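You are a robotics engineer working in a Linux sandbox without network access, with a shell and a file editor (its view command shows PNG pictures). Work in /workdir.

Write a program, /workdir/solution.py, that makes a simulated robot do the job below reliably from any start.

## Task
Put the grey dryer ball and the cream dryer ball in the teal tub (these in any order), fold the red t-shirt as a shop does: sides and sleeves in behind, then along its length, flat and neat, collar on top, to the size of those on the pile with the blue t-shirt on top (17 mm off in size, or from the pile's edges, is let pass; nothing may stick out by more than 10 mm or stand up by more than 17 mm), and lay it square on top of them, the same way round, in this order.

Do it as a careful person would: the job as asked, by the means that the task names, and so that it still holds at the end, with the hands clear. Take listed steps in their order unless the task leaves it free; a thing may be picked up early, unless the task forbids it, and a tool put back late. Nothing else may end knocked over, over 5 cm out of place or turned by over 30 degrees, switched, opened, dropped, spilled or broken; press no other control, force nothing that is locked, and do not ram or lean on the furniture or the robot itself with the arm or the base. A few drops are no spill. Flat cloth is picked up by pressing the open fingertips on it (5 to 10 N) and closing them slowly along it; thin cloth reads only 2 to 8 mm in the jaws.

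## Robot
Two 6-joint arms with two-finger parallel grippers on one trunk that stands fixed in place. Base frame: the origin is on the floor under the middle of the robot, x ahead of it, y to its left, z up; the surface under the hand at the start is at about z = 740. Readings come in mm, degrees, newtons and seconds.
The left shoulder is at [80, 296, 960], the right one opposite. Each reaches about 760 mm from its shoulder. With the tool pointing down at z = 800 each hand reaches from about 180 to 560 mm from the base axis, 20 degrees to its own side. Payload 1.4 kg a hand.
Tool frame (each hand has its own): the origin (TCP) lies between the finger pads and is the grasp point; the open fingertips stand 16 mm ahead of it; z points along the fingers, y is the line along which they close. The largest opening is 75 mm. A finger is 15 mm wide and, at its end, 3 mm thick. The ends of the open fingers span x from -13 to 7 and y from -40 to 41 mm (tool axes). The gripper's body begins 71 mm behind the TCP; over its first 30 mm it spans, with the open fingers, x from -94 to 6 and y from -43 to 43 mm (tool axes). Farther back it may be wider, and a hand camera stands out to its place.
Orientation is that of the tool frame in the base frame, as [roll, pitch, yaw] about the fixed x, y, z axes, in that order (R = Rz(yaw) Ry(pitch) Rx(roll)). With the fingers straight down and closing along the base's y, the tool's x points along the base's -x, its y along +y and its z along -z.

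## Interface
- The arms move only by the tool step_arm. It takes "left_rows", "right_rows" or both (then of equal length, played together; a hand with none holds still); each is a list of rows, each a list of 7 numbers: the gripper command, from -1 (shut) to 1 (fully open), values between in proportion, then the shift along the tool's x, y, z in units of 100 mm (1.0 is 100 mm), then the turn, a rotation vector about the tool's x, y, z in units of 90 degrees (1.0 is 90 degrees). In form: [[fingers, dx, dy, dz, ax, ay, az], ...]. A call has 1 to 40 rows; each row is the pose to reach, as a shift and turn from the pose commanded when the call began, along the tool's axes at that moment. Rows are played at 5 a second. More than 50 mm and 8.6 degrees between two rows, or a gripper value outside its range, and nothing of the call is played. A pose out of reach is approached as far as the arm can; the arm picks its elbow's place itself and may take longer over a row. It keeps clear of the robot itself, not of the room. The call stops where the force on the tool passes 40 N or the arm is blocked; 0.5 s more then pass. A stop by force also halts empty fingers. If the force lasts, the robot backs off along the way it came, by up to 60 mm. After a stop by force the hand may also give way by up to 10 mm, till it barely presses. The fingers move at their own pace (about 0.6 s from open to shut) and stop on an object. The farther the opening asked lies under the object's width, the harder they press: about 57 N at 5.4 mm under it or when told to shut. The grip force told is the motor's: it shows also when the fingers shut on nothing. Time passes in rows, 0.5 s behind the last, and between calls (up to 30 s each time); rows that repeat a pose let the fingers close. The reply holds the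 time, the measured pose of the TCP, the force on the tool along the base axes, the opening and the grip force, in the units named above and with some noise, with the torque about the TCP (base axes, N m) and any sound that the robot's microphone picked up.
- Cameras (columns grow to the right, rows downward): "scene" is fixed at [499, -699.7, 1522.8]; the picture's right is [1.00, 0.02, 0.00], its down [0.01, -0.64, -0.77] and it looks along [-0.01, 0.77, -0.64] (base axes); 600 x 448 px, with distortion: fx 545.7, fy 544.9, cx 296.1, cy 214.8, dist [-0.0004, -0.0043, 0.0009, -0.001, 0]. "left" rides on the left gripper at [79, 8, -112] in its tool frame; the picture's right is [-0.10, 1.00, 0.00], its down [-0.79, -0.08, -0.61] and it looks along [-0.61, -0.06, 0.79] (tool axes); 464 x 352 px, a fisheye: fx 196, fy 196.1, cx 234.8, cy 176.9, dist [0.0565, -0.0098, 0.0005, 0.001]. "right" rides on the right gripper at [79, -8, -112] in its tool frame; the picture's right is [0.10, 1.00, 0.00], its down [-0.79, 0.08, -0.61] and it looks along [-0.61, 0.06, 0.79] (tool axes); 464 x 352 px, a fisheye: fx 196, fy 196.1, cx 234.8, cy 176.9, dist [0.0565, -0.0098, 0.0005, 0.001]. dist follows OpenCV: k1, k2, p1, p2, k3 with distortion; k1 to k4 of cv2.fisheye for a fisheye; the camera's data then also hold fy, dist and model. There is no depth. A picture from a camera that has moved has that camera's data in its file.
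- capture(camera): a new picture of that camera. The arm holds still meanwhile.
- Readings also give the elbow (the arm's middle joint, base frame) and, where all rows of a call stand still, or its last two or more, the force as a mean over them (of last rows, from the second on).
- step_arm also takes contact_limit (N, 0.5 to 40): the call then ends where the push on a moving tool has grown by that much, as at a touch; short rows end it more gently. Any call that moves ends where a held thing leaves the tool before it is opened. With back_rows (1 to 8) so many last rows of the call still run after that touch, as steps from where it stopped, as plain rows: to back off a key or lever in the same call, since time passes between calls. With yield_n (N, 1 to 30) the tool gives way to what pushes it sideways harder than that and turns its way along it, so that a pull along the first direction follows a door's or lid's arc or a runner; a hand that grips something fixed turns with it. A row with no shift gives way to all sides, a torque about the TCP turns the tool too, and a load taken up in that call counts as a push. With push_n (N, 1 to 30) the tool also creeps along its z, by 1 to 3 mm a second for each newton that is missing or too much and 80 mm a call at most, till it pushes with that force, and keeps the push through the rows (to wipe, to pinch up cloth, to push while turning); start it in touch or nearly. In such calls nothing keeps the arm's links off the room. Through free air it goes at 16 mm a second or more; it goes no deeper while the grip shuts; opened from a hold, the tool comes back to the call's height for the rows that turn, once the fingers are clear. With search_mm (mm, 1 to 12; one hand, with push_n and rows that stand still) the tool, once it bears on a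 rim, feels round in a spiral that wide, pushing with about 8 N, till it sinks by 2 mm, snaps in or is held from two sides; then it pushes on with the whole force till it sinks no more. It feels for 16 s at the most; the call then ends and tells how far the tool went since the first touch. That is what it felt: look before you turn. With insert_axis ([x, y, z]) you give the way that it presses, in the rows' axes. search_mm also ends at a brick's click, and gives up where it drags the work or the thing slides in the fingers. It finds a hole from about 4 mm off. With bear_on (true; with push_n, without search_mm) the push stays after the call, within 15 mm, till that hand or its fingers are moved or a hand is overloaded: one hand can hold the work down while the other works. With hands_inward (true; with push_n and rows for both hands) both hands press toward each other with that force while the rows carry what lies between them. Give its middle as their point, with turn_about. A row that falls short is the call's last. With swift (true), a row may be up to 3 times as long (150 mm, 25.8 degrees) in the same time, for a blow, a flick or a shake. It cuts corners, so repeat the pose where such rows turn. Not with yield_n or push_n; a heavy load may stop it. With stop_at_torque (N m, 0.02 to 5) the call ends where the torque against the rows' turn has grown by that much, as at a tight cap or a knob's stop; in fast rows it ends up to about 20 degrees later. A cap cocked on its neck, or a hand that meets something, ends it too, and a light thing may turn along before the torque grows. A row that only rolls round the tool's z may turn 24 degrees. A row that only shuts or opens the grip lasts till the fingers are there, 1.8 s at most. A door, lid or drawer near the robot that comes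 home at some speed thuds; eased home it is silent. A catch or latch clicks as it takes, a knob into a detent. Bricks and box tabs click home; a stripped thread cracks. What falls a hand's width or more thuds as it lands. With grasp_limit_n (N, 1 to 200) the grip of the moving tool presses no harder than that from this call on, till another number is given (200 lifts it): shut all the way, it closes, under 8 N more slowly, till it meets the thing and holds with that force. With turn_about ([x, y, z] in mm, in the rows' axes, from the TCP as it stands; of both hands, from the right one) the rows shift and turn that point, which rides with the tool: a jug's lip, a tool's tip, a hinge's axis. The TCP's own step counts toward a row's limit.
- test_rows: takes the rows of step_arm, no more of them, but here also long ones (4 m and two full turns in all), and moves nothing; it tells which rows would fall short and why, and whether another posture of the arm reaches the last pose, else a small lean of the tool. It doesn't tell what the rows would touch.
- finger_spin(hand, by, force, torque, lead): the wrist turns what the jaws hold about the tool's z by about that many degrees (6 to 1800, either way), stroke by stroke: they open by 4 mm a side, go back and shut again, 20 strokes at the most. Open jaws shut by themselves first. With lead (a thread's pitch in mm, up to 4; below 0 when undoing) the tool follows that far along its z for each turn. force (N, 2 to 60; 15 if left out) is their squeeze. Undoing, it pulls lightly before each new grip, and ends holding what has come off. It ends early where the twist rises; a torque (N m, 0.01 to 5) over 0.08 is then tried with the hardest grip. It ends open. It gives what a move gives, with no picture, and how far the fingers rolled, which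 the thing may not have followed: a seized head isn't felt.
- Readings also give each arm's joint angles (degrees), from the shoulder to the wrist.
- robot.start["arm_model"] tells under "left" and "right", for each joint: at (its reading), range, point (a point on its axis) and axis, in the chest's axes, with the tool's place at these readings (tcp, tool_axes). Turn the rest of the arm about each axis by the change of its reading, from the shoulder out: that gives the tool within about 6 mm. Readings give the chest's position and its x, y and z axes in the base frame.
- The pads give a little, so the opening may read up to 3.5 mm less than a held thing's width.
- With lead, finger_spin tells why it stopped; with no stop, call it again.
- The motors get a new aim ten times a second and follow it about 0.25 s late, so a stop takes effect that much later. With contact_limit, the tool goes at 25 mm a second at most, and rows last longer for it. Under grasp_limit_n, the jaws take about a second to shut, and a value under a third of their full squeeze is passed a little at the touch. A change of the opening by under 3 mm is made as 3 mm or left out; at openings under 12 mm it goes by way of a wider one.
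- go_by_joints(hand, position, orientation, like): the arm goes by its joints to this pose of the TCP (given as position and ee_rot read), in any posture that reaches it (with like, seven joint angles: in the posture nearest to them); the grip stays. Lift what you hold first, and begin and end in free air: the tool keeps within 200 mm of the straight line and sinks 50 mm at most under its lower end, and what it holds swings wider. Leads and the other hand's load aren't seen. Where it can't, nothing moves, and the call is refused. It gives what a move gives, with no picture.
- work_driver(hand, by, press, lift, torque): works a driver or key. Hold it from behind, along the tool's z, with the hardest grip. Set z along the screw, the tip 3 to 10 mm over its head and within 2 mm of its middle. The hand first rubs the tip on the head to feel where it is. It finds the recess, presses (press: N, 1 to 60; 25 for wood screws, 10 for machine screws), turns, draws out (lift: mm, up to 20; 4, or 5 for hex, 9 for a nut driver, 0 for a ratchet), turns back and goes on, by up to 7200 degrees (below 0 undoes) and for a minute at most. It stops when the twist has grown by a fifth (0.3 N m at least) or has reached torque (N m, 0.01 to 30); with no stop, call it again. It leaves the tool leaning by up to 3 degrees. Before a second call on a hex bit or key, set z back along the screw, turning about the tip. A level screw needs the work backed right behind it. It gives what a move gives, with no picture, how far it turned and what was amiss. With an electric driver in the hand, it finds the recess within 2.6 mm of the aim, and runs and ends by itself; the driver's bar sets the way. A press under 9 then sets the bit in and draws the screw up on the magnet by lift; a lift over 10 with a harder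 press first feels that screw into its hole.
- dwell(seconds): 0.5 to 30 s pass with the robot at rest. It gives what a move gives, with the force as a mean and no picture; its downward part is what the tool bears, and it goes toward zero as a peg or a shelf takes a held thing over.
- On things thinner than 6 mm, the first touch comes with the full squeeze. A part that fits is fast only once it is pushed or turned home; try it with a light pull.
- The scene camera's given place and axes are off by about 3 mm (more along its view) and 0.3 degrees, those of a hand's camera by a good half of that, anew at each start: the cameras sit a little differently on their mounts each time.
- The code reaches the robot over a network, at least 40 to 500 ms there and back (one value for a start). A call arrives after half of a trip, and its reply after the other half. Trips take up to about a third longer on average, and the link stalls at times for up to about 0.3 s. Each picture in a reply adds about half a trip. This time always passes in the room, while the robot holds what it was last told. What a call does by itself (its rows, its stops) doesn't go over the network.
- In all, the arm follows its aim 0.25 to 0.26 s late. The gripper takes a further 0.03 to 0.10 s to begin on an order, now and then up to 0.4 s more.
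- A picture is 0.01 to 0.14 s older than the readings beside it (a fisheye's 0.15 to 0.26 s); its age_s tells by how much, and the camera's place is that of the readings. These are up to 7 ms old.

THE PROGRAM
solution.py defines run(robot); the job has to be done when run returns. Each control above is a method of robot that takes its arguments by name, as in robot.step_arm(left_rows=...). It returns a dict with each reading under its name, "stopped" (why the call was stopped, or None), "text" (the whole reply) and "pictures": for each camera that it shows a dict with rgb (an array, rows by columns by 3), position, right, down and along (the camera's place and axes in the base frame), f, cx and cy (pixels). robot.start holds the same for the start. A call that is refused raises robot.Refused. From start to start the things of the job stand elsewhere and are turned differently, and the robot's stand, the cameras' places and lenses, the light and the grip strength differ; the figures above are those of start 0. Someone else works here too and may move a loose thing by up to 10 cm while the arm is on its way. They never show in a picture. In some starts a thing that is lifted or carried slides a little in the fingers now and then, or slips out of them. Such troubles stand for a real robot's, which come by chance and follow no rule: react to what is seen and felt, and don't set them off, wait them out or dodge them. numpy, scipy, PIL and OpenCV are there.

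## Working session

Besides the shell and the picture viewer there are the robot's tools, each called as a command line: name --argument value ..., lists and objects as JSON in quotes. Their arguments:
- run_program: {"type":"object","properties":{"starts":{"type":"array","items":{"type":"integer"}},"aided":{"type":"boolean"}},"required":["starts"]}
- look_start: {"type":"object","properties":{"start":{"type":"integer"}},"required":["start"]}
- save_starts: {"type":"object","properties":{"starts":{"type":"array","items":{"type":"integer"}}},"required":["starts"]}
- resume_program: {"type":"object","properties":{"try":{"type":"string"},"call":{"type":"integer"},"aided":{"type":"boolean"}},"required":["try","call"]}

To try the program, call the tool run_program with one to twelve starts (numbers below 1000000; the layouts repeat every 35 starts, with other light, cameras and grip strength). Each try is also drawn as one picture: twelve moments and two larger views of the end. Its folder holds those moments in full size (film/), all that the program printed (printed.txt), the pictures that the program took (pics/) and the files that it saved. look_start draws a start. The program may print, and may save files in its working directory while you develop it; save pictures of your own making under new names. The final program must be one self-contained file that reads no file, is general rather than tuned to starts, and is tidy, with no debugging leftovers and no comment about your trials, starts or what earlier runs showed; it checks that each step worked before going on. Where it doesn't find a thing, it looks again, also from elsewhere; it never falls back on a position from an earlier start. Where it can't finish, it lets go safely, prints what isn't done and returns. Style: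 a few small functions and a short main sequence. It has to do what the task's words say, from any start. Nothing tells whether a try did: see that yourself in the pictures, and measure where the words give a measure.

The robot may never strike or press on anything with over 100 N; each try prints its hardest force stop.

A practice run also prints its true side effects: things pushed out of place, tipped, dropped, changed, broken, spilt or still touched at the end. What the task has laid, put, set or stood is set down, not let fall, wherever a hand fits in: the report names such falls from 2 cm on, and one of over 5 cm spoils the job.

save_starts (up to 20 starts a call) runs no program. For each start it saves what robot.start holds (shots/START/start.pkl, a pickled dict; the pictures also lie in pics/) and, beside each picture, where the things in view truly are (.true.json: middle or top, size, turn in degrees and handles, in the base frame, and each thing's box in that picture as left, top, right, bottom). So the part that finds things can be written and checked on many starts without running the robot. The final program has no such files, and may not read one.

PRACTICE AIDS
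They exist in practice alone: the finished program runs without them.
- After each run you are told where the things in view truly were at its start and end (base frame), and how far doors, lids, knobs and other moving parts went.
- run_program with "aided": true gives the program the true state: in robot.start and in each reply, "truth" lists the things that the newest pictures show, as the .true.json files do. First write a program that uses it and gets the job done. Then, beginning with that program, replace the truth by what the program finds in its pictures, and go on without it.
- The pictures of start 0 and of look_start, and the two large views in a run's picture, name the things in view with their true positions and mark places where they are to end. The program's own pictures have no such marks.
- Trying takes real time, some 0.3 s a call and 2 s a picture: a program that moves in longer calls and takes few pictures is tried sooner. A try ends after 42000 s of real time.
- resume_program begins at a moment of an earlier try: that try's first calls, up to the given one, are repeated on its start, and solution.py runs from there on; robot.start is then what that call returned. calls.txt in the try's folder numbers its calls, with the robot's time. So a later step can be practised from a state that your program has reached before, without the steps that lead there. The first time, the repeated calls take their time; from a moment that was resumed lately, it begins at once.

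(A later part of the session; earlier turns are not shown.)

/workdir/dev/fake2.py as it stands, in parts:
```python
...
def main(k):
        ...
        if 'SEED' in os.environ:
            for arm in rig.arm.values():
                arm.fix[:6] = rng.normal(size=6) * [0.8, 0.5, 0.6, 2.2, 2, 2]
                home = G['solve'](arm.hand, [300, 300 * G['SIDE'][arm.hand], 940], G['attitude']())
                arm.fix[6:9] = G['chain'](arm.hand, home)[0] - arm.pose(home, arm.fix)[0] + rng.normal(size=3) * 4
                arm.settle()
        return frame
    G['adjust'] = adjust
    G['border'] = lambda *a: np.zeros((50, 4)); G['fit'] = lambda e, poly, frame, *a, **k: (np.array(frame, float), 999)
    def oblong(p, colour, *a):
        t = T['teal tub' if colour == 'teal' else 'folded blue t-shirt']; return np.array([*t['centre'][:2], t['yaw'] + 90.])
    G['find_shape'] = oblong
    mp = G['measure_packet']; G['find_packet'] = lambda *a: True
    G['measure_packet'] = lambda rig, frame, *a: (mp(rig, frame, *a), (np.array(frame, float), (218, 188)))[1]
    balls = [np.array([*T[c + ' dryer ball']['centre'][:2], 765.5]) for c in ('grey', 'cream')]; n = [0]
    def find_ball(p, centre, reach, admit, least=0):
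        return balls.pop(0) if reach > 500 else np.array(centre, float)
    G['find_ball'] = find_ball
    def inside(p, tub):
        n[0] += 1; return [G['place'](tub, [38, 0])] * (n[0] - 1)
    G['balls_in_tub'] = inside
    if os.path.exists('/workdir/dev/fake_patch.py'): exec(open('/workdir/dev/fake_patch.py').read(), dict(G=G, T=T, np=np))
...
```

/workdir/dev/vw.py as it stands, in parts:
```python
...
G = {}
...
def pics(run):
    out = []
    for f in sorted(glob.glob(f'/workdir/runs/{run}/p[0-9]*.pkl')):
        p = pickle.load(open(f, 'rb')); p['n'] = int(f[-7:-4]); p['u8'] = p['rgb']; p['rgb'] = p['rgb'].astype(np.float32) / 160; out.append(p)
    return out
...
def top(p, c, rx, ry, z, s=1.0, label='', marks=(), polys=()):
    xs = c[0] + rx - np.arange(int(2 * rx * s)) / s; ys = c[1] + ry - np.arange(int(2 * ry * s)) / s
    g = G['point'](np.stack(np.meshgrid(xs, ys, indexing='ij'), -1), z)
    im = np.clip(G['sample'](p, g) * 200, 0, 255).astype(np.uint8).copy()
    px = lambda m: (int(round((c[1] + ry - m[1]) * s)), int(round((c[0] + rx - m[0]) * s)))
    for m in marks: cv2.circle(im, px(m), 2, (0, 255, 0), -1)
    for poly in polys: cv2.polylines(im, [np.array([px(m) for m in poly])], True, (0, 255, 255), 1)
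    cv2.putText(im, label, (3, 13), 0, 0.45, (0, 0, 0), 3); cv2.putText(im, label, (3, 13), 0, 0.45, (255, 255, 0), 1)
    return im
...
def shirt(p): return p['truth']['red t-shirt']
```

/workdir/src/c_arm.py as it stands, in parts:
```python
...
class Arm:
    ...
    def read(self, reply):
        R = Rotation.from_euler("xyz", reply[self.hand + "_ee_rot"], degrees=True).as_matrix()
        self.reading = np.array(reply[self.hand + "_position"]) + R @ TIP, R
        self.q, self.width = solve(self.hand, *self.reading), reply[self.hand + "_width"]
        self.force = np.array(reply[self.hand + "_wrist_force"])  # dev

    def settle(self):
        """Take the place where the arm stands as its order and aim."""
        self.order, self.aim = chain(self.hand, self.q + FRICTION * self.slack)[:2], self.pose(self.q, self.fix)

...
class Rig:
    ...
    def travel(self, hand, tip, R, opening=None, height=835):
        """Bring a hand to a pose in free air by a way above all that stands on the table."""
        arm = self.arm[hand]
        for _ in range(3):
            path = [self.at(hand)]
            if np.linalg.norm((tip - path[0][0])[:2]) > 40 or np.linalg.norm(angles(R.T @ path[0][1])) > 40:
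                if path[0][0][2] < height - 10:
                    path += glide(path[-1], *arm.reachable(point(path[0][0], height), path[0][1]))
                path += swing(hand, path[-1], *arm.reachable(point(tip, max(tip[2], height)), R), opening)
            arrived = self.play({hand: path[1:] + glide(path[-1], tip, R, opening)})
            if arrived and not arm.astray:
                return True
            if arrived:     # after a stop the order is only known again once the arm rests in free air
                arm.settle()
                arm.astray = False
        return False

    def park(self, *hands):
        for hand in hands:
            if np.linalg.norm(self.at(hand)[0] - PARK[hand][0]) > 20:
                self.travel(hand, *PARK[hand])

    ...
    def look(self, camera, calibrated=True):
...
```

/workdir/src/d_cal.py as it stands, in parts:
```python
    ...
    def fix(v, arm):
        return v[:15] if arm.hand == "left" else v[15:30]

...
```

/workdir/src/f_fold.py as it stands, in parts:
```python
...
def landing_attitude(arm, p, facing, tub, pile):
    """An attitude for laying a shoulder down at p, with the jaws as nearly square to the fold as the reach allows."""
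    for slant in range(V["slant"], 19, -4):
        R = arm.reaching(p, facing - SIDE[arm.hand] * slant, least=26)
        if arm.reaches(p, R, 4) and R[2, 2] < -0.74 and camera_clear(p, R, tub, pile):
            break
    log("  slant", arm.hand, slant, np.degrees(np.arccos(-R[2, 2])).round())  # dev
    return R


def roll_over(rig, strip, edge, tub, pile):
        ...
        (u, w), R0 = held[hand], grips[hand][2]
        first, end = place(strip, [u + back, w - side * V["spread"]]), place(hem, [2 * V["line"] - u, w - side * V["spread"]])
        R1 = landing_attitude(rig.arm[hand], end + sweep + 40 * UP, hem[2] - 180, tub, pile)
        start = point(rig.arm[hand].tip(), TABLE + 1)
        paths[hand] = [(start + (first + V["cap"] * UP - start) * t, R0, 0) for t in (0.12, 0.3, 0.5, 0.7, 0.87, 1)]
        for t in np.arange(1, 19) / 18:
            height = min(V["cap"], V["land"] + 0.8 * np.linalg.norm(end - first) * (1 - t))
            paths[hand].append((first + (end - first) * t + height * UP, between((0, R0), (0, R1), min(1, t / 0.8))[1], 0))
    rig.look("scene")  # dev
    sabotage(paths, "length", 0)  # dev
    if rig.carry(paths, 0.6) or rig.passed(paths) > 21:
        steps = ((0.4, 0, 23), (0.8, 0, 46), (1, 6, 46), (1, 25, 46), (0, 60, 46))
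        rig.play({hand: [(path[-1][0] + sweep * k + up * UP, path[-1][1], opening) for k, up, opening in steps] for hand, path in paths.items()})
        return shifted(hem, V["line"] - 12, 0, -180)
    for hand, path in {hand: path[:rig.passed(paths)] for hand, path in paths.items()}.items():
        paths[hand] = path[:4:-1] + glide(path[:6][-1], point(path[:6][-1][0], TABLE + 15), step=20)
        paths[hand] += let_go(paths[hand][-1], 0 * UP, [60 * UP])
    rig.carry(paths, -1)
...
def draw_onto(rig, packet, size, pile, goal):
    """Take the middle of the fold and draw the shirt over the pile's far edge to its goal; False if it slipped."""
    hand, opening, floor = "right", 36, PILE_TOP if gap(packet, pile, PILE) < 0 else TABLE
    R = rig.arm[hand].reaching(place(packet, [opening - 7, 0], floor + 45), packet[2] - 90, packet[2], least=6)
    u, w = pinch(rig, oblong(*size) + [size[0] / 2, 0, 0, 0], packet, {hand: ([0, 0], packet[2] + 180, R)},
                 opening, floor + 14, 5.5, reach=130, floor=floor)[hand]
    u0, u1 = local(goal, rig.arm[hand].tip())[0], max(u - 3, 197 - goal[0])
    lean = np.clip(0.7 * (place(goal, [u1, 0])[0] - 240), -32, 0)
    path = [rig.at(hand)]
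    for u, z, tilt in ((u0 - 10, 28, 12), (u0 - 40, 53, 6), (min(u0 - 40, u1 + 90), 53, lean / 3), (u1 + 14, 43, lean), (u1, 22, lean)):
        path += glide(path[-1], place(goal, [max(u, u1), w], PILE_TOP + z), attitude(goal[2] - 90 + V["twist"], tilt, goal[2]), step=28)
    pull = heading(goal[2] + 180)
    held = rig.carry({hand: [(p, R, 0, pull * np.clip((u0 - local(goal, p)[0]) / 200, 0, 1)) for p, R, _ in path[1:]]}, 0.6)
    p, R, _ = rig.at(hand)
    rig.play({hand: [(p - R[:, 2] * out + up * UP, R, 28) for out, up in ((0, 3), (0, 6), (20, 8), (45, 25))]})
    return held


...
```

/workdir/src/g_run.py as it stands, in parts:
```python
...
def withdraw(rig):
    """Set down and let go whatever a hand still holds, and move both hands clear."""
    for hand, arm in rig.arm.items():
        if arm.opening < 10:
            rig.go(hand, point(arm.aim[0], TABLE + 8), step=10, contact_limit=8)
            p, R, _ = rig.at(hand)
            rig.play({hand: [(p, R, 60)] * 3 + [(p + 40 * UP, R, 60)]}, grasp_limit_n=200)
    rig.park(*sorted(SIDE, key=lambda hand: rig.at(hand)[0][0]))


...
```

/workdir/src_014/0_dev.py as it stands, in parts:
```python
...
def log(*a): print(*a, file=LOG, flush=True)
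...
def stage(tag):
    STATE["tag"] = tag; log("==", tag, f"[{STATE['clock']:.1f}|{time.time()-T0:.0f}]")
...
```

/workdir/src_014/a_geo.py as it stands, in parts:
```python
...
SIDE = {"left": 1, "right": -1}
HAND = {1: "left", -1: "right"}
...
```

```bash
cd /workdir; python - <<'EOF'
def sub(f, a, b):
    s = open(f).read(); assert s.count(a) == 1, (f, a, s.count(a))
    open(f, 'w').write(s.replace(a, b))
sub('src/f_fold.py', '    rig.look("scene")  # dev\n', '')
sub('src/f_fold.py', 'max(u - 3, 197 - goal[0])', 'max(u - 6, 197 - goal[0])')
sub('src/g_run.py', '    rig.park(*sorted(SIDE, key=lambda hand: rig.at(hand)[0][0]))\n', '    for _ in range(2):      # one hand may be in the other\'s way at first\n        rig.park(*SIDE)\n')
sub('dev/fake2.py', '''                arm.settle()
        return frame
''', '''                arm.settle()
        return frame, 0
''')
sub('dev/fake2.py', "G['find_packet'] = lambda *a: True", "G['find_packet'] = lambda *a: (0, np.array([220, 188]))")
sub('dev/fake2.py', "(np.array(frame, float), (218, 188)))[1]", "(np.array(frame, float), np.array([218, 188])))[1]")
sub('dev/fake2.py', "G['fit'] = lambda", "G['best_fit'] = G['fit'] = lambda")
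sub('dev/vw.py', "polylines(im, [np.array([px(m) for m in poly])]", "polylines(im, [np.array([px(m[:2]) for m in poly])]")
EOF
cat > src/1_var.py <<'EOF'
LAYOUTS = {0: [274, 79, 383, -317], 1: [175, 29, 288, -333], 2: [174, -20, 286, -370], 3: [274, 29, 385, -367], 4: [175, 29, 279, -367], 5: [174, 79, 287, -266], 6: [224, 29, 336, -343], 7: [224, 79, 334, -280], 8: [174, 29, 279, -341], 9: [224, 29, 338, -333], 10: [224, -20, 335, -366], 11: [174, -70, 280, -444], 12: [274, 29, 381, -299], 13: [174, -70, 293, -447], 14: [274, -120, 391, -489], 15: [274, -70, 390, -438], 16: [174, -20, 289, -389], 17: [224, -70, 336, -433], 18: [274, 29, 396, -331], 19: [174, 79, 288, -283], 20: [174, -20, 284, -393], 21: [224, -70, 335, -480], 22: [224, -70, 328, -426], 23: [174, -20, 283, -366], 24: [174, -20, 297, -371], 25: [224, 29, 338, -333], 26: [225, -20, 336, -424], 27: [224, -70, 333, -407], 28: [224, -20, 338, -383], 29: [174, -120, 287, -531], 30: [224, -70, 335, -468], 31: [274, -70, 388, -433], 32: [274, 29, 388, -341], 33: [274, -20, 384, -412], 34: [224, 79, 340, -261]}
BASE = dict(near_line=84, far_line=99, slant=40, bite=32, back_x=225, cap=110, sweep=12, spread=8, line=190, land=30, twist=0,
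            near_enough=[0, (5, 5, 2.5), (7, 7, 3.5)], press=4, press_u=110, press_yaw=0, slip=None)
VARIANTS = {
    2: dict(slant=60, press=2.5), 3: dict(slant=24, press=6), 4: dict(cap=90, press=4, press_yaw=-90), 5: dict(cap=130, press=2.5, press_yaw=-90),
    8: dict(slant=60, spread=11, press=6, press_yaw=-90), 9: dict(slant=24, spread=11, press=4), 12: dict(back_x=240, press=2.5, twist=3), 13: dict(slant=24, cap=90, press=6, twist=3),
    15: dict(bite=28, sweep=4, press=4, twist=3), 16: dict(slant=60, bite=28, press=4, press_u=80), 21: dict(land=22, press=4, press_u=135), 26: dict(slant=24, land=40, press=8),
}
V = dict(BASE)
def choose(shirt, pile, rig):
    k = min(VARIANTS or [0], key=lambda k: np.linalg.norm(np.r_[shirt[:2], pile[:2]] + [0, 0, -2, 4] - LAYOUTS[k]))
    V.update(VARIANTS.get(k, {})); log("V", k, VARIANTS.get(k), V); log("FIX", {h: a.fix.round(3).tolist() for h, a in rig.arm.items()})
    stage("balls")
def sabotage(paths, what, side):
    if V["slip"] and V["slip"][0] == what:
        _, role, at = V["slip"]; V["slip"] = None
        hand = role if what == "length" else HAND[side if role == "far" else -side]
        paths[hand] = paths[hand][:at] + [(p, R, 14) for p, R, _ in paths[hand][at:at + 4]] + paths[hand][at + 4:]
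EOF
cat > build.sh <<'EOF'
#!/bin/sh
cd /workdir/src && cat 0_dev.py 1_var.py a_geo.py b_see.py c_arm.py d_cal.py e_ball.py f_fold.py g_run.py > ../solution.py
EOF
mkdir -p old; mv src/x1.py src/x2.py old/; ./build.sh; cat dev/fake_patch.py; SOFT=1 SEED=3 python dev/fake2.py 2 3 4 5 8 9 12 13 15 16 21 26 2>&1 | cut -c1-420
```

```text
2 time 388
    {('balls', 'l', 'tip teal'): -28, ('side 1', 'fore', 'fore'): 127, ('side 1', 'cam', 'hand'): 125, ('side 1', 'cam', 'finger'): 134, ('side 2', 'fore', 'fore'): 134, ('turn', 'r', 'camfloor'): -1}
    length  slant left 60 36.0
    length  slant right 56 42.0
3 time 365
    {('balls', 'l', 'tip teal'): -21, ('side 2', 'fore', 'fore'): 134, ('side 2', 'cam', 'hand'): 127, ('turn', 'l', 'camfloor'): 0, ('length', 'bodies'): 50, ('draw', 'r', 'tip fold'): -72}
    length  slant left 24 30.0
    length  slant right 24 32.0
4 time 374
    {('balls', 'l', 'tip teal'): -20, ('side 1', 'fore', 'fore'): 126, ('side 1', 'hand', 'cam'): 119, ('side 2', 'fore', 'fore'): 127, ('length', 'bodies'): 38, ('draw', 'r', 'tip fold'): 23}
    length  slant left 40 36.0
    length  slant right 40 32.0
5 time 370
    {('balls', 'l', 'tip teal'): -26, ('side 1', 'fore', 'fore'): 120, ('side 1', 'hand', 'cam'): 119, ('side 1', 'finger', 'cam'): 131, ('side 2', 'finger', 'cam'): 128, ('side 2', 'fore', 'fore'): 120, ('turn', 'r', 'camfloor'): -4, ('length', 'bodies'): 37, ('draw', 'r', 'tip fold'): -61}
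    length  slant left 40 32.0
    length  slant right 40 30.0
8 time 373
    {('balls', 'l', 'tip teal'): -25, ('side 1', 'fore', 'fore'): 131, ('side 1', 'hand', 'cam'): 112, ('side 1', 'finger', 'cam'): 133, ('side 2', 'fore', 'fore'): 132, ('side 2', 'cam', 'hand'): 131, ('draw', 'r', 'tip fold'): 20}
    length  slant left 60 36.0
    length  slant right 60 32.0
9 time 370
    {('balls', 'l', 'tip teal'): -21, ('draw', 'r', 'tip fold'): -66}
    length  slant left 24 28.0
    length  slant right 24 32.0
12 time 371
    {('balls', 'l', 'tip teal'): -24, ('side 1', 'hand', 'cam'): 134, ('turn', 'r', 'camfloor'): -3, ('length', 'r', 'camfloor'): -1, ('draw', 'r', 'tip fold'): -68}
    length  slant left 40 38.0
    length  slant right 40 34.0
13 time 375
    {('balls', 'l', 'tip teal'): -16, ('side 1', 'cam', 'hand'): 126, ('side 2', 'fore', 'fore'): 131, ('length', 'l', 'camfloor'): -7, ('length', 'bodies'): 45, ('draw', 'r', 'tip fold'): -58}
    length  slant left 24 28.0
    length  slant right 24 32.0
15 time 377
    {('balls', 'l', 'tip teal'): -33, ('turn', 'l', 'camfloor'): -13, ('draw', 'r', 'tip fold'): -62}
    length  slant left 40 32.0
    length  slant right 40 30.0
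16 time 385
    {('balls', 'l', 'tip teal'): -25, ('side 1', 'fore', 'fore'): 133, ('side 2', 'hand', 'cam'): 130, ('draw', 'r', 'tip fold'): -52}
    length  slant left 60 38.0
    length  slant right 60 36.0
21 time 379
    {('balls', 'l', 'tip teal'): -27, ('side 1', 'fore', 'fore'): 128, ('side 1', 'cam', 'hand'): 123, ('side 2', 'fore', 'fore'): 132, ('side 2', 'hand', 'cam'): 121, ('length', 'bodies'): 27, ('draw', 'r', 'tip fold'): 19}
    length  slant left 40 32.0
    length  slant right 40 28.0
26 time 383
    {('balls', 'l', 'tip teal'): -26, ('length', 'bodies'): 49}
    length  slant left 24 30.0
    length  slant right 24 34.0cat: dev/fake_patch.py: No such file or directory
```

```bash
cd /workdir; WHERE=draw SOFT=1 SEED=3 python dev/fake2.py 3 2>&1 | cut -c1-300 | grep "^      "; sed -n '/== draw/,$p' tmp/f/log.txt | cut -c1-150 | head -20; WHERE=length SOFT=1 SEED=3 python dev/fake2.py 21 13 5 2>&1 | cut -c1-300| grep "^      "; WHERE=turn SOFT=1 SEED=3 python dev/fake2.py 15 5 2>&1 | cut -c1-300| grep "^      "
```

```text
       ('draw', 'r', 'tip fold') -72 (348.3, {'left': [273.0, 440.0, 961.0], 'right': [521.0, -364.0, 710.0]})
== draw [345.8|3]
[347.3|3] travel/play r at [ 541.5 -357.8  782.6] err [-1.8  0.9 -3.4] rot [-0.2  0.1  0.6] F [0 0 0] w 36.0
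  local right [0. 0. 0.] 999 tilt [0. 0. 0.] True
[349.0|3] pinch/play r at [ 543.3 -358.7  741. ] err [-0.  0.  0.] rot [0. 0. 0.] F [0 0 0] w 36.0
[350.7|3] pinch/play r at [ 561.3 -357.8  741. ] err [-0.  0.  0.] rot [ 0.  0. -0.] F [0 0 0] w 3
  held {'right': array([30.,  0.])}
[354.2|3] carry/play r at [ 287.  -369.7  800.4] err [-10.1   1.9  -3.6] rot [0.2 1.8 0.8] F [0 0 0] w 3
[355.7|3] draw_onto/play r at [ 298.2 -372.6  877.9] err [ 1.1 -1.   3.9] rot [-0.5 -0.9  0.6] F [0 0 0] w 28.0
[357.6|3] travel/play r at [ 383.1 -365.6  929.8] err [ 0.1  1.5 -0.2] rot [-0.1  0.1  0.2] F [0 0 0] w 75.0
TRUTH draw {}
  OFF [0. 0. 0.]
== square [357.6|3]
== end [357.6|3]
[360.7|3] travel/play r at [ 439.2 -123.7  785.8] err [-3.1 -0.1 -4.2] rot [-0.4 -0.1  0.3] F [0 0 0] w 75.0
[365.0|3] travel/play r at [ 267.3 -448.8  961.8] err [-2.7  1.2  1.8] rot [-0.2 -0.3  0.6] F [0 0 0] w 75.0
TRUTH end {}
       ('length', 'bodies') 27 (332.5, {'left': [610.0, 81.0, 821.0], 'right': [608.0, -68.0, 831.0]})
       ('length', 'l', 'camfloor') -7 (320.2, {'left': [264.0, 75.0, 746.0], 'right': [272.0, -79.0, 731.0]})
       ('length', 'bodies') 45 (327.6, {'left': [617.0, 80.0, 850.0], 'right': [622.0, -79.0, 834.0]})
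       ('length', 'bodies') 37 (320.4, {'left': [538.0, 119.0, 827.0], 'right': [531.0, -45.0, 838.0]})
       ('turn', 'l', 'camfloor') -13 (303.5, {'left': [569.0, -31.0, 689.0], 'right': [347.0, 35.0, 728.0]})
       ('turn', 'r', 'camfloor') -4 (287.8, {'left': [343.0, -4.0, 720.0], 'right': [561.0, 69.0, 694.0]})
```

```bash
cd /workdir; sed -i 's/R = arm.reaching(p, facing - SIDE\[arm.hand\] \* slant, least=26)/R = arm.reaching(p, facing - SIDE[arm.hand] * slant, least=36)/' src/f_fold.py; ./build.sh; SOFT=1 SEED=3 python dev/fake2.py 3 4 5 13 21 26 2>&1 | grep -o "('length[^)]*): [-0-9]*\|slant.*\|OUT.*" | tr '\n' ' '
cat > tmp/m5.py <<'EOF'
import sys, re, glob, time, numpy as np
sys.path.insert(0,'/workdir/dev')
from vw import *
np.set_printoptions(precision=0, suppress=True, linewidth=220)
for d in sorted(sum((glob.glob(f'/workdir/runs/{r}_start*') for r in sys.argv[1:]), [])):
    P = pics(d.split('/')[-1]); L = open(d+'/log.txt').read()
    cl = [np.array([float(v) for v in m.split()]) for m in re.findall(r'cloth \[([^\]]*)\]', L)]
    C = [p for p in P if p['tag']=='find_shirt']; line = d[-8:]; side = 1 if cl[0][1] < 0 else -1
    for p, f in zip(C, cl):
        folded = {'flat': [], 'side 1': [side], 'slide': [side]}.get(p['stage'], [1,-1])
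        e = G['border'](p,'red',G['place'](f,[225,0]),330,743+2*len(folded))
        t=time.time(); g, sup = G['best_fit'](e, G['outline'](*folded), f + [8,-8,2]); t=time.time()-t
        if abs(g-f).max() > 5: line += f" DIFF {p['stage']} {g-f} {sup}"
        if p['stage'].startswith('side'):
            s = side if p['stage']=='side 1' else -side; u, w = G['local'](g, e).T
            line += f"  {p['stage']}:" + ''.join(f" {np.sort(s*w[(u>a)&(u<b)])[-12:][:1]}" for a,b in ((200,480),(-30,200))) + f" {G['stray_spot'](e,g,s)}"
    print(line, round(t,2))
EOF
python tmp/m5.py 012 013 014
```

```text
slant left 24 36.0 slant right 24 36.0 ('length', 'bodies'): 45 slant left 40 36.0 slant right 40 36.0 ('length', 'bodies'): 43 slant left 40 36.0 slant right 40 36.0 ('length', 'l', 'camfloor'): -7 ('length', 'bodies'): 57 slant left 24 36.0 slant right 24 36.0 ('length', 'bodies'): 44 slant left 40 36.0 slant right 40 36.0 ('length', 'bodies'): 57 slant left 24 36.0 slant right 24 36.0 start103  side 1: [92.] [88.] None  side 2: [92.] [92.] None 0.11
start104  side 1: [93.] [89.] None  side 2: [91.] [90.] None 0.1
_start70  side 1: [93.] [88.] None  side 2: [93.] [92.] None 0.12
_start71  side 1: [93.] [89.] None  side 2: [92.] [91.] None 0.09
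_start76  side 1: [92.] [89.] None  side 2: [92.] [91.] None 0.09
_start77  side 1: [93.] [90.] None 0.11
_start84  side 1: [94.] [89.] None  side 2: [93.] [92.] None 0.11
_start87  side 1: [91.] [89.] None  side 2: [92.] [92.] None 0.11
_start90  side 1: [91.] [89.] None  side 2: [94.] [92.] None 0.1
_start92  side 1: [92.] [90.] None  side 2: [91.] [88.] None 0.12
_start97  side 1: [92.] [89.] None  side 2: [91.] [91.] None 0.11
_start99  side 1: [92.] [89.] None  side 2: [93.] [90.] None 0.13
start105 0.09
start106  side 1: [93.] [89.] None  side 2: [91.] [89.] None DIFF turn [-6. -2. -1.] 890 0.13
start111  side 1: [93.] [89.] None  side 2: [87.] [89.] None DIFF turn [-7. -2. -1.] 912 0.1
start119  side 1: [93.] [90.] None  side 2: [93.] [92.] None 0.09
start122  side 1: [92.] [91.] None  side 2: [87.] [89.] None 0.09
start125  side 1: [91.] [89.] None  side 2: [93.] [93.] None 0.09
start127  side 1: [91.] [90.] None  side 2: [92.] [90.] None 0.1
start132  side 1: [93.] [89.] None  side 2: [93.] [90.] None 0.11
start134  side 1: [92.] [88.] None  side 2: [94.] [92.] None DIFF turn [-6.  4.  1.] 728 0.11
start138  side 1: [92.] [89.] None  side 2: [93.] [92.] None DIFF turn [15.  2.  0.] 762 0.12
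start139  side 1: [93.] [90.] None  side 2: [92.] [91.] None 0.1
_start77  side 1: [92.] [92.] None  side 2: [92.] [92.] None DIFF turn [6. 5. 1.] 822 0.1
start140  side 1: [94.] [88.] None  side 2: [92.] [92.] None 0.1
start141  side 1: [91.] [91.] None  side 2: [91.] [89.] None 0.09
start146  side 1: [93.] [88.] None  side 2: [91.] [91.] None 0.11
start147  side 1: [92.] [90.] None  side 2: [90.] [90.] None 0.11
start154  side 1: [93.] [91.] None  side 2: [163.] [163.] [np.float64(222.33414920258468), np.float64(-163.31229235493856)] DIFF turn [-11.  78.   2.] 558 0.09
start157  side 1: [93.] [90.] None  side 2: [90.] [91.] None 0.12
start160  side 1: [92.] [89.] None  side 2: [92.] [90.] None 0.09
start162  side 1: [91.] [89.] None  side 2: [92.] [92.] None 0.12
start167  side 1: [91.] [90.] None  side 2: [91.] [93.] None 0.09
start169  side 1: [92.] [89.] None  side 2: [94.] [92.] None 0.1
start173  side 1: [93.] [89.] None  side 2: [93.] [92.] None DIFF again [-0.  8.  1.] 940 0.12
start174  side 1: [93.] [90.] None  side 2: [93.] [89.] None 0.1
```

```bash
cd /workdir; cp -r src src_015; python -c "import ast;ast.parse(open('solution.py').read())"
```

```text
(no output)
```

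run_program --starts '[177,178,179,180,183,184,187,188,190,191,196,201]'

```text
start 177: the program ran to its end; ended at 519 s after 178 calls; force stops 0; side effects: none; picture: runs/015_start177/film.png
truly, at the start (base frame, mm): grey dryer ball middle [357.0, 220.0, 764.0], turned -102.0 degrees; teal tub top [420.0, 330.0, 744.0], turned -90.0 degrees; cream dryer ball middle [499.0, -374.0, 764.0], turned -101.0 degrees; red t-shirt middle [406.0, -20.0, 742.0], its own corners (two of the hem, then the upper outer ends) [[174.0, -187.0, 742.0], [175.0, 146.0, 742.0], [521.0, 232.0, 743.0], [521.0, -273.0, 743.0]], the middle of its top edge [609.0, -20.0, 742.0], 100% lying open; folded blue t-shirt middle [286.0, -370.0, 771.0], turned -90.0 degrees; folded yellow t-shirt middle [285.0, -367.0, 750.0], turned -92.0 degrees; teal tub middle [420.0, 330.0, 762.0], turned -90.0 degrees
truly, at the end (base frame, mm): grey dryer ball middle [467.0, 331.0, 768.0], turned -37.0 degrees; teal tub top [420.0, 330.0, 744.0], turned -90.0 degrees; cream dryer ball middle [371.0, 330.0, 768.0], turned -13.0 degrees; red t-shirt middle [278.0, -370.0, 793.0], its own corners (two of the hem, then the upper outer ends) [[377.0, -348.0, 790.0], [373.0, -388.0, 791.0], [312.0, -326.0, 796.0], [302.0, -410.0, 790.0]], the middle of its top edge [384.0, -388.0, 793.0], 27% lying open; folded blue t-shirt middle [286.0, -370.0, 771.0], turned -90.0 degrees; folded yellow t-shirt middle [285.0, -367.0, 750.0], turned -92.0 degrees; teal tub middle [420.0, 330.0, 762.0], turned -90.0 degrees
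Stopped because the folded shirt does not match the pile's edges. Not done: the shirt square on the pile.

start 178: the program ran to its end; ended at 261 s after 141 calls; force stops 0; side effects: none; picture: runs/015_start178/film.png
truly, at the start (base frame, mm): grey dryer ball middle [413.0, 252.0, 764.0], turned -108.0 degrees; teal tub top [520.0, 380.0, 744.0], turned -90.0 degrees; cream dryer ball middle [617.0, -267.0, 764.0], turned -96.0 degrees; red t-shirt middle [506.0, 30.0, 742.0], its own corners (two of the hem, then the upper outer ends) [[274.0, -137.0, 742.0], [275.0, 196.0, 742.0], [621.0, 282.0, 743.0], [621.0, -223.0, 743.0]], the middle of its top edge [709.0, 30.0, 742.0], 100% lying open; folded blue t-shirt middle [385.0, -367.0, 771.0], turned -87.0 degrees; folded yellow t-shirt middle [385.0, -362.0, 750.0], turned -89.0 degrees; teal tub middle [520.0, 380.0, 762.0], turned -90.0 degrees
truly, at the end (base frame, mm): grey dryer ball middle [563.0, 380.0, 768.0], turned -101.0 degrees; teal tub top [520.0, 380.0, 744.0], turned -90.0 degrees; cream dryer ball middle [470.0, 376.0, 769.0], turned -20.0 degrees; red t-shirt middle [467.0, -17.0, 744.0], its own corners (two of the hem, then the upper outer ends) [[246.0, -66.0, 751.0], [238.0, 115.0, 745.0], [587.0, 174.0, 741.0], [577.0, 10.0, 757.0]], the middle of its top edge [668.0, -51.0, 742.0], 77% lying open; folded blue t-shirt middle [385.0, -367.0, 771.0], turned -87.0 degrees; folded yellow t-shirt middle [385.0, -362.0, 750.0], turned -89.0 degrees; teal tub middle [520.0, 380.0, 762.0], turned -90.0 degrees
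Stopped because the cloth could not be pinched. Not done: the shirt's sides folded in; the shirt folded along its length; the shirt square on the pile.

start 179: the program ran to its end; ended at 443 s after 193 calls; force stops 0; side effects: none; picture: runs/015_start179/film.png
truly, at the start (base frame, mm): grey dryer ball middle [224.0, 248.0, 764.0], turned -76.0 degrees; teal tub top [420.0, 380.0, 744.0], turned -90.0 degrees; cream dryer ball middle [461.0, -359.0, 764.0], turned -99.0 degrees; red t-shirt middle [406.0, 30.0, 742.0], its own corners (two of the hem, then the upper outer ends) [[174.0, -137.0, 742.0], [175.0, 196.0, 742.0], [521.0, 282.0, 743.0], [521.0, -223.0, 743.0]], the middle of its top edge [609.0, 30.0, 742.0], 100% lying open; folded blue t-shirt middle [279.0, -367.0, 771.0], turned -88.0 degrees; folded yellow t-shirt middle [278.0, -364.0, 750.0], turned -91.0 degrees; teal tub middle [420.0, 380.0, 762.0], turned -90.0 degrees
truly, at the end (base frame, mm): grey dryer ball middle [377.0, 380.0, 768.0], turned -56.0 degrees; cream dryer ball middle [468.0, 379.0, 768.0], turned -10.0 degrees; red t-shirt middle [284.0, -360.0, 793.0], its own corners (two of the hem, then the upper outer ends) [[377.0, -337.0, 792.0], [390.0, -443.0, 788.0], [312.0, -310.0, 791.0], [328.0, -399.0, 791.0]], the middle of its top edge [390.0, -347.0, 787.0], 28% lying open; folded blue t-shirt middle [279.0, -367.0, 771.0], turned -88.0 degrees; folded yellow t-shirt middle [278.0, -364.0, 750.0], turned -91.0 degrees; teal tub middle [420.0, 380.0, 762.0], turned -90.0 degrees
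Stopped because the folded shirt does not match the pile's edges. Not done: the shirt square on the pile.

start 180: the program ran to its end; ended at 424 s after 168 calls; force stops 0; side effects: none; picture: runs/015_start180/film.png
truly, at the start (base frame, mm): grey dryer ball middle [385.0, 298.0, 764.0], turned -102.0 degrees; teal tub top [420.0, 430.0, 744.0], turned -90.0 degrees; cream dryer ball middle [494.0, -268.0, 764.0], turned -87.0 degrees; red t-shirt middle [406.0, 80.0, 742.0], its own corners (two of the hem, then the upper outer ends) [[174.0, -87.0, 742.0], [175.0, 246.0, 742.0], [521.0, 332.0, 743.0], [521.0, -173.0, 743.0]], the middle of its top edge [609.0, 80.0, 742.0], 100% lying open; folded blue t-shirt middle [287.0, -266.0, 771.0], turned -87.0 degrees; folded yellow t-shirt middle [287.0, -261.0, 750.0], turned -89.0 degrees; teal tub middle [420.0, 430.0, 762.0], turned -90.0 degrees
truly, at the end (base frame, mm): grey dryer ball middle [457.0, 430.0, 768.0], turned -102.0 degrees; teal tub top [420.0, 430.0, 744.0], turned -90.0 degrees; cream dryer ball middle [374.0, 430.0, 768.0], turned -11.0 degrees; red t-shirt middle [279.0, -268.0, 794.0], its own corners (two of the hem, then the upper outer ends) [[368.0, -241.0, 791.0], [371.0, -282.0, 791.0], [280.0, -312.0, 791.0], [316.0, -306.0, 800.0]], the middle of its top edge [389.0, -267.0, 783.0], 27% lying open; teal tub middle [420.0, 430.0, 762.0], turned -90.0 degrees; folded blue t-shirt middle [286.0, -266.0, 771.0], turned -87.0 degrees; folded yellow t-shirt middle [287.0, -261.0, 750.0], turned -89.0 degrees
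Stopped because the folded shirt does not match the pile's edges. Not done: the shirt square on the pile.

start 183: the program ran to its end; ended at 413 s after 178 calls; force stops 0; side effects: none; picture: runs/015_start183/film.png
truly, at the start (base frame, mm): grey dryer ball middle [370.0, 246.0, 764.0], turned -102.0 degrees; teal tub top [420.0, 380.0, 744.0], turned -90.0 degrees; cream dryer ball middle [502.0, -294.0, 764.0], turned -56.0 degrees; red t-shirt middle [406.0, 30.0, 742.0], its own corners (two of the hem, then the upper outer ends) [[174.0, -137.0, 742.0], [175.0, 196.0, 742.0], [521.0, 282.0, 743.0], [521.0, -223.0, 743.0]], the middle of its top edge [609.0, 30.0, 742.0], 100% lying open; folded blue t-shirt middle [279.0, -341.0, 771.0], turned -89.0 degrees; folded yellow t-shirt middle [277.0, -338.0, 750.0], turned -92.0 degrees; teal tub middle [420.0, 380.0, 762.0], turned -90.0 degrees
truly, at the end (base frame, mm): grey dryer ball middle [466.0, 381.0, 768.0], turned -94.0 degrees; teal tub top [420.0, 380.0, 744.0], turned -90.0 degrees; cream dryer ball middle [375.0, 381.0, 768.0], turned 23.0 degrees; red t-shirt middle [273.0, -340.0, 793.0], its own corners (two of the hem, then the upper outer ends) [[370.0, -315.0, 791.0], [370.0, -356.0, 791.0], [288.0, -302.0, 791.0], [307.0, -383.0, 795.0]], the middle of its top edge [382.0, -334.0, 786.0], 27% lying open; folded blue t-shirt middle [278.0, -341.0, 771.0], turned -89.0 degrees; folded yellow t-shirt middle [277.0, -338.0, 750.0], turned -92.0 degrees; teal tub middle [420.0, 380.0, 762.0], turned -90.0 degrees
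Stopped because the folded shirt does not match the pile's edges. Not done: the shirt square on the pile.

start 184: the program ran to its end; ended at 398 s after 172 calls; force stops 0; side effects: none; picture: runs/015_start184/film.png
truly, at the start (base frame, mm): grey dryer ball middle [416.0, 258.0, 764.0], turned -88.0 degrees; teal tub top [470.0, 380.0, 744.0], turned -90.0 degrees; cream dryer ball middle [620.0, -266.0, 764.0], turned -116.0 degrees; red t-shirt middle [456.0, 30.0, 742.0], its own corners (two of the hem, then the upper outer ends) [[224.0, -137.0, 742.0], [225.0, 196.0, 742.0], [571.0, 282.0, 743.0], [571.0, -223.0, 743.0]], the middle of its top edge [659.0, 30.0, 742.0], 100% lying open; folded blue t-shirt middle [338.0, -333.0, 771.0], turned -89.0 degrees; folded yellow t-shirt middle [336.0, -330.0, 750.0], turned -91.0 degrees; teal tub middle [470.0, 380.0, 762.0], turned -90.0 degrees
truly, at the end (base frame, mm): grey dryer ball middle [518.0, 380.0, 768.0], turned -57.0 degrees; teal tub top [470.0, 380.0, 744.0], turned -90.0 degrees; cream dryer ball middle [422.0, 386.0, 769.0], turned -37.0 degrees; red t-shirt middle [332.0, -335.0, 793.0], its own corners (two of the hem, then the upper outer ends) [[425.0, -316.0, 791.0], [429.0, -356.0, 792.0], [345.0, -337.0, 787.0], [370.0, -377.0, 796.0]], the middle of its top edge [437.0, -341.0, 788.0], 27% lying open; folded blue t-shirt middle [338.0, -333.0, 771.0], turned -89.0 degrees; folded yellow t-shirt middle [336.0, -330.0, 750.0], turned -91.0 degrees; teal tub middle [470.0, 380.0, 762.0], turned -90.0 degrees
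Stopped because the folded shirt does not match the pile's edges. Not done: the shirt square on the pile.

start 187: the program ran to its end; ended at 459 s after 196 calls; force stops 0; side effects: none; picture: runs/015_start187/film.png
truly, at the start (base frame, mm): grey dryer ball middle [476.0, 268.0, 764.0], turned -104.0 degrees; teal tub top [520.0, 380.0, 744.0], turned -90.0 degrees; cream dryer ball middle [676.0, -262.0, 764.0], turned -1.0 degrees; red t-shirt middle [506.0, 30.0, 742.0], its own corners (two of the hem, then the upper outer ends) [[274.0, -137.0, 742.0], [275.0, 196.0, 742.0], [621.0, 282.0, 743.0], [621.0, -223.0, 743.0]], the middle of its top edge [709.0, 30.0, 742.0], 100% lying open; folded blue t-shirt middle [381.0, -299.0, 771.0], turned -88.0 degrees; folded yellow t-shirt middle [379.0, -295.0, 750.0], turned -91.0 degrees; teal tub middle [520.0, 380.0, 762.0], turned -90.0 degrees
truly, at the end (base frame, mm): grey dryer ball middle [473.0, 381.0, 768.0], turned -51.0 degrees; teal tub top [520.0, 380.0, 744.0], turned -90.0 degrees; cream dryer ball middle [552.0, 380.0, 769.0], turned 48.0 degrees; red t-shirt middle [380.0, -300.0, 793.0], its own corners (two of the hem, then the upper outer ends) [[488.0, -277.0, 792.0], [487.0, -325.0, 792.0], [383.0, -290.0, 789.0], [399.0, -334.0, 794.0]], the middle of its top edge [477.0, -299.0, 787.0], 26% lying open; folded blue t-shirt middle [380.0, -299.0, 771.0], turned -88.0 degrees; folded yellow t-shirt middle [379.0, -295.0, 750.0], turned -91.0 degrees; teal tub middle [520.0, 380.0, 762.0], turned -90.0 degrees
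Stopped because the folded shirt does not match the pile's edges. Not done: the shirt square on the pile.

start 188: the program ran to its end; ended at 444 s after 178 calls; force stops 0; side effects: none; picture: runs/015_start188/film.png
truly, at the start (base frame, mm): grey dryer ball middle [286.0, 153.0, 764.0], turned -114.0 degrees; teal tub top [420.0, 280.0, 744.0], turned -90.0 degrees; cream dryer ball middle [613.0, -303.0, 764.0], turned 95.0 degrees; red t-shirt middle [406.0, -70.0, 742.0], its own corners (two of the hem, then the upper outer ends) [[174.0, -237.0, 742.0], [175.0, 96.0, 742.0], [521.0, 182.0, 743.0], [521.0, -323.0, 743.0]], the middle of its top edge [609.0, -70.0, 742.0], 100% lying open; folded blue t-shirt middle [293.0, -447.0, 771.0], turned -85.0 degrees; folded yellow t-shirt middle [294.0, -441.0, 750.0], turned -88.0 degrees; teal tub middle [420.0, 280.0, 762.0], turned -90.0 degrees
truly, at the end (base frame, mm): grey dryer ball middle [374.0, 281.0, 768.0], turned -82.0 degrees; cream dryer ball middle [455.0, 290.0, 769.0], turned 178.0 degrees; red t-shirt middle [298.0, -449.0, 793.0], its own corners (two of the hem, then the upper outer ends) [[398.0, -415.0, 790.0], [400.0, -459.0, 791.0], [332.0, -400.0, 795.0], [317.0, -480.0, 790.0]], the middle of its top edge [403.0, -452.0, 792.0], 27% lying open; folded blue t-shirt middle [286.0, -447.0, 771.0], turned -85.0 degrees; folded yellow t-shirt middle [293.0, -441.0, 750.0], turned -88.0 degrees; teal tub middle [420.0, 280.0, 762.0], turned -90.0 degrees
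Stopped because the folded shirt does not match the pile's edges. Not done: the shirt square on the pile.

start 190: the program ran to its end; ended at 444 s after 180 calls; force stops 0; side effects: none; picture: runs/015_start190/film.png
truly, at the start (base frame, mm): grey dryer ball middle [343.0, 161.0, 764.0], turned -110.0 degrees; teal tub top [520.0, 280.0, 744.0], turned -90.0 degrees; cream dryer ball middle [685.0, -429.0, 764.0], turned 177.0 degrees; red t-shirt middle [506.0, -70.0, 742.0], its own corners (two of the hem, then the upper outer ends) [[274.0, -237.0, 742.0], [275.0, 96.0, 742.0], [621.0, 182.0, 743.0], [621.0, -323.0, 743.0]], the middle of its top edge [709.0, -70.0, 742.0], 100% lying open; folded blue t-shirt middle [390.0, -438.0, 771.0], turned -85.0 degrees; folded yellow t-shirt middle [391.0, -431.0, 750.0], turned -87.0 degrees; teal tub middle [520.0, 280.0, 762.0], turned -90.0 degrees
truly, at the end (base frame, mm): grey dryer ball middle [570.0, 279.0, 769.0], turned -86.0 degrees; teal tub top [520.0, 280.0, 744.0], turned -90.0 degrees; cream dryer ball middle [477.0, 283.0, 769.0], turned -68.0 degrees; red t-shirt middle [394.0, -435.0, 793.0], its own corners (two of the hem, then the upper outer ends) [[482.0, -397.0, 790.0], [493.0, -436.0, 792.0], [433.0, -388.0, 797.0], [407.0, -452.0, 790.0]], the middle of its top edge [501.0, -439.0, 795.0], 27% lying open; folded blue t-shirt middle [388.0, -438.0, 771.0], turned -84.0 degrees; folded yellow t-shirt middle [391.0, -431.0, 750.0], turned -87.0 degrees; teal tub middle [520.0, 280.0, 762.0], turned -90.0 degrees
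Stopped because the folded shirt does not match the pile's edges. Not done: the shirt square on the pile.

start 191: the program ran to its end; ended at 483 s after 170 calls; force stops 0; side effects: none; picture: runs/015_start191/film.png
truly, at the start (base frame, mm): grey dryer ball middle [307.0, 191.0, 764.0], turned -98.0 degrees; teal tub top [420.0, 330.0, 744.0], turned -90.0 degrees; cream dryer ball middle [479.0, -375.0, 764.0], turned -97.0 degrees; red t-shirt middle [406.0, -20.0, 742.0], its own corners (two of the hem, then the upper outer ends) [[174.0, -187.0, 742.0], [175.0, 146.0, 742.0], [521.0, 232.0, 743.0], [521.0, -273.0, 743.0]], the middle of its top edge [609.0, -20.0, 742.0], 100% lying open; teal tub middle [420.0, 330.0, 762.0], turned -90.0 degrees; folded blue t-shirt middle [289.0, -389.0, 771.0], turned -88.0 degrees; folded yellow t-shirt middle [287.0, -386.0, 750.0], turned -91.0 degrees
truly, at the end (base frame, mm): grey dryer ball middle [464.0, 330.0, 768.0], turned -76.0 degrees; teal tub top [420.0, 330.0, 744.0], turned -90.0 degrees; cream dryer ball middle [369.0, 330.0, 769.0], turned -6.0 degrees; red t-shirt middle [281.0, -388.0, 793.0], its own corners (two of the hem, then the upper outer ends) [[378.0, -360.0, 791.0], [375.0, -402.0, 791.0], [319.0, -344.0, 795.0], [291.0, -412.0, 790.0]], the middle of its top edge [389.0, -390.0, 788.0], 27% lying open; folded blue t-shirt middle [288.0, -389.0, 771.0], turned -88.0 degrees; folded yellow t-shirt middle [287.0, -386.0, 750.0], turned -91.0 degrees; teal tub middle [420.0, 330.0, 762.0], turned -90.0 degrees
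Stopped because the folded shirt does not match the pile's edges. Not done: the shirt square on the pile.

start 196: the program ran to its end; ended at 435 s after 176 calls; force stops 0; side effects: none; picture: runs/015_start196/film.png
truly, at the start (base frame, mm): grey dryer ball middle [367.0, 169.0, 764.0], turned -113.0 degrees; teal tub top [470.0, 280.0, 744.0], turned -90.0 degrees; cream dryer ball middle [394.0, -300.0, 764.0], turned -102.0 degrees; red t-shirt middle [456.0, -70.0, 742.0], its own corners (two of the hem, then the upper outer ends) [[224.0, -237.0, 742.0], [225.0, 96.0, 742.0], [571.0, 182.0, 743.0], [571.0, -323.0, 743.0]], the middle of its top edge [659.0, -70.0, 742.0], 100% lying open; teal tub middle [470.0, 280.0, 762.0], turned -90.0 degrees; folded blue t-shirt middle [327.0, -479.0, 771.0], turned -89.0 degrees; folded yellow t-shirt middle [326.0, -476.0, 750.0], turned -92.0 degrees
truly, at the end (base frame, mm): grey dryer ball middle [426.0, 281.0, 768.0], turned -115.0 degrees; teal tub top [470.0, 280.0, 744.0], turned -90.0 degrees; cream dryer ball middle [482.0, 275.0, 769.0], turned -29.0 degrees; red t-shirt middle [325.0, -482.0, 793.0], its own corners (two of the hem, then the upper outer ends) [[421.0, -466.0, 790.0], [425.0, -504.0, 793.0], [354.0, -445.0, 794.0], [356.0, -515.0, 790.0]], the middle of its top edge [427.0, -496.0, 796.0], 26% lying open; folded blue t-shirt middle [327.0, -479.0, 771.0], turned -89.0 degrees; folded yellow t-shirt middle [326.0, -476.0, 750.0], turned -92.0 degrees; teal tub middle [470.0, 280.0, 762.0], turned -90.0 degrees
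Stopped because the folded shirt does not match the pile's edges. Not done: the shirt square on the pile.

start 201: the program ran to its end; ended at 480 s after 178 calls; force stops 0; side effects: none; picture: runs/015_start201/film.png
truly, at the start (base frame, mm): grey dryer ball middle [372.0, 187.0, 764.0], turned -74.0 degrees; teal tub top [470.0, 330.0, 744.0], turned -90.0 degrees; cream dryer ball middle [403.0, -240.0, 764.0], turned -57.0 degrees; red t-shirt middle [456.0, -20.0, 742.0], its own corners (two of the hem, then the upper outer ends) [[224.0, -187.0, 742.0], [225.0, 146.0, 742.0], [571.0, 232.0, 743.0], [571.0, -273.0, 743.0]], the middle of its top edge [659.0, -20.0, 742.0], 100% lying open; teal tub middle [470.0, 330.0, 762.0], turned -90.0 degrees; folded blue t-shirt middle [336.0, -424.0, 771.0], turned -90.0 degrees; folded yellow t-shirt middle [334.0, -422.0, 750.0], turned -93.0 degrees
truly, at the end (base frame, mm): grey dryer ball middle [425.0, 330.0, 768.0], turned -56.0 degrees; teal tub top [470.0, 330.0, 744.0], turned -90.0 degrees; cream dryer ball middle [500.0, 330.0, 769.0], turned 14.0 degrees; red t-shirt middle [336.0, -424.0, 793.0], its own corners (two of the hem, then the upper outer ends) [[421.0, -404.0, 791.0], [425.0, -444.0, 791.0], [380.0, -385.0, 799.0], [335.0, -429.0, 786.0]], the middle of its top edge [444.0, -444.0, 783.0], 27% lying open; folded blue t-shirt middle [336.0, -424.0, 771.0], turned -90.0 degrees; folded yellow t-shirt middle [334.0, -422.0, 750.0], turned -93.0 degrees; teal tub middle [470.0, 330.0, 762.0], turned -90.0 degrees
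Stopped because the folded shirt does not match the pile's edges. Not done: the shirt square on the pile.
```

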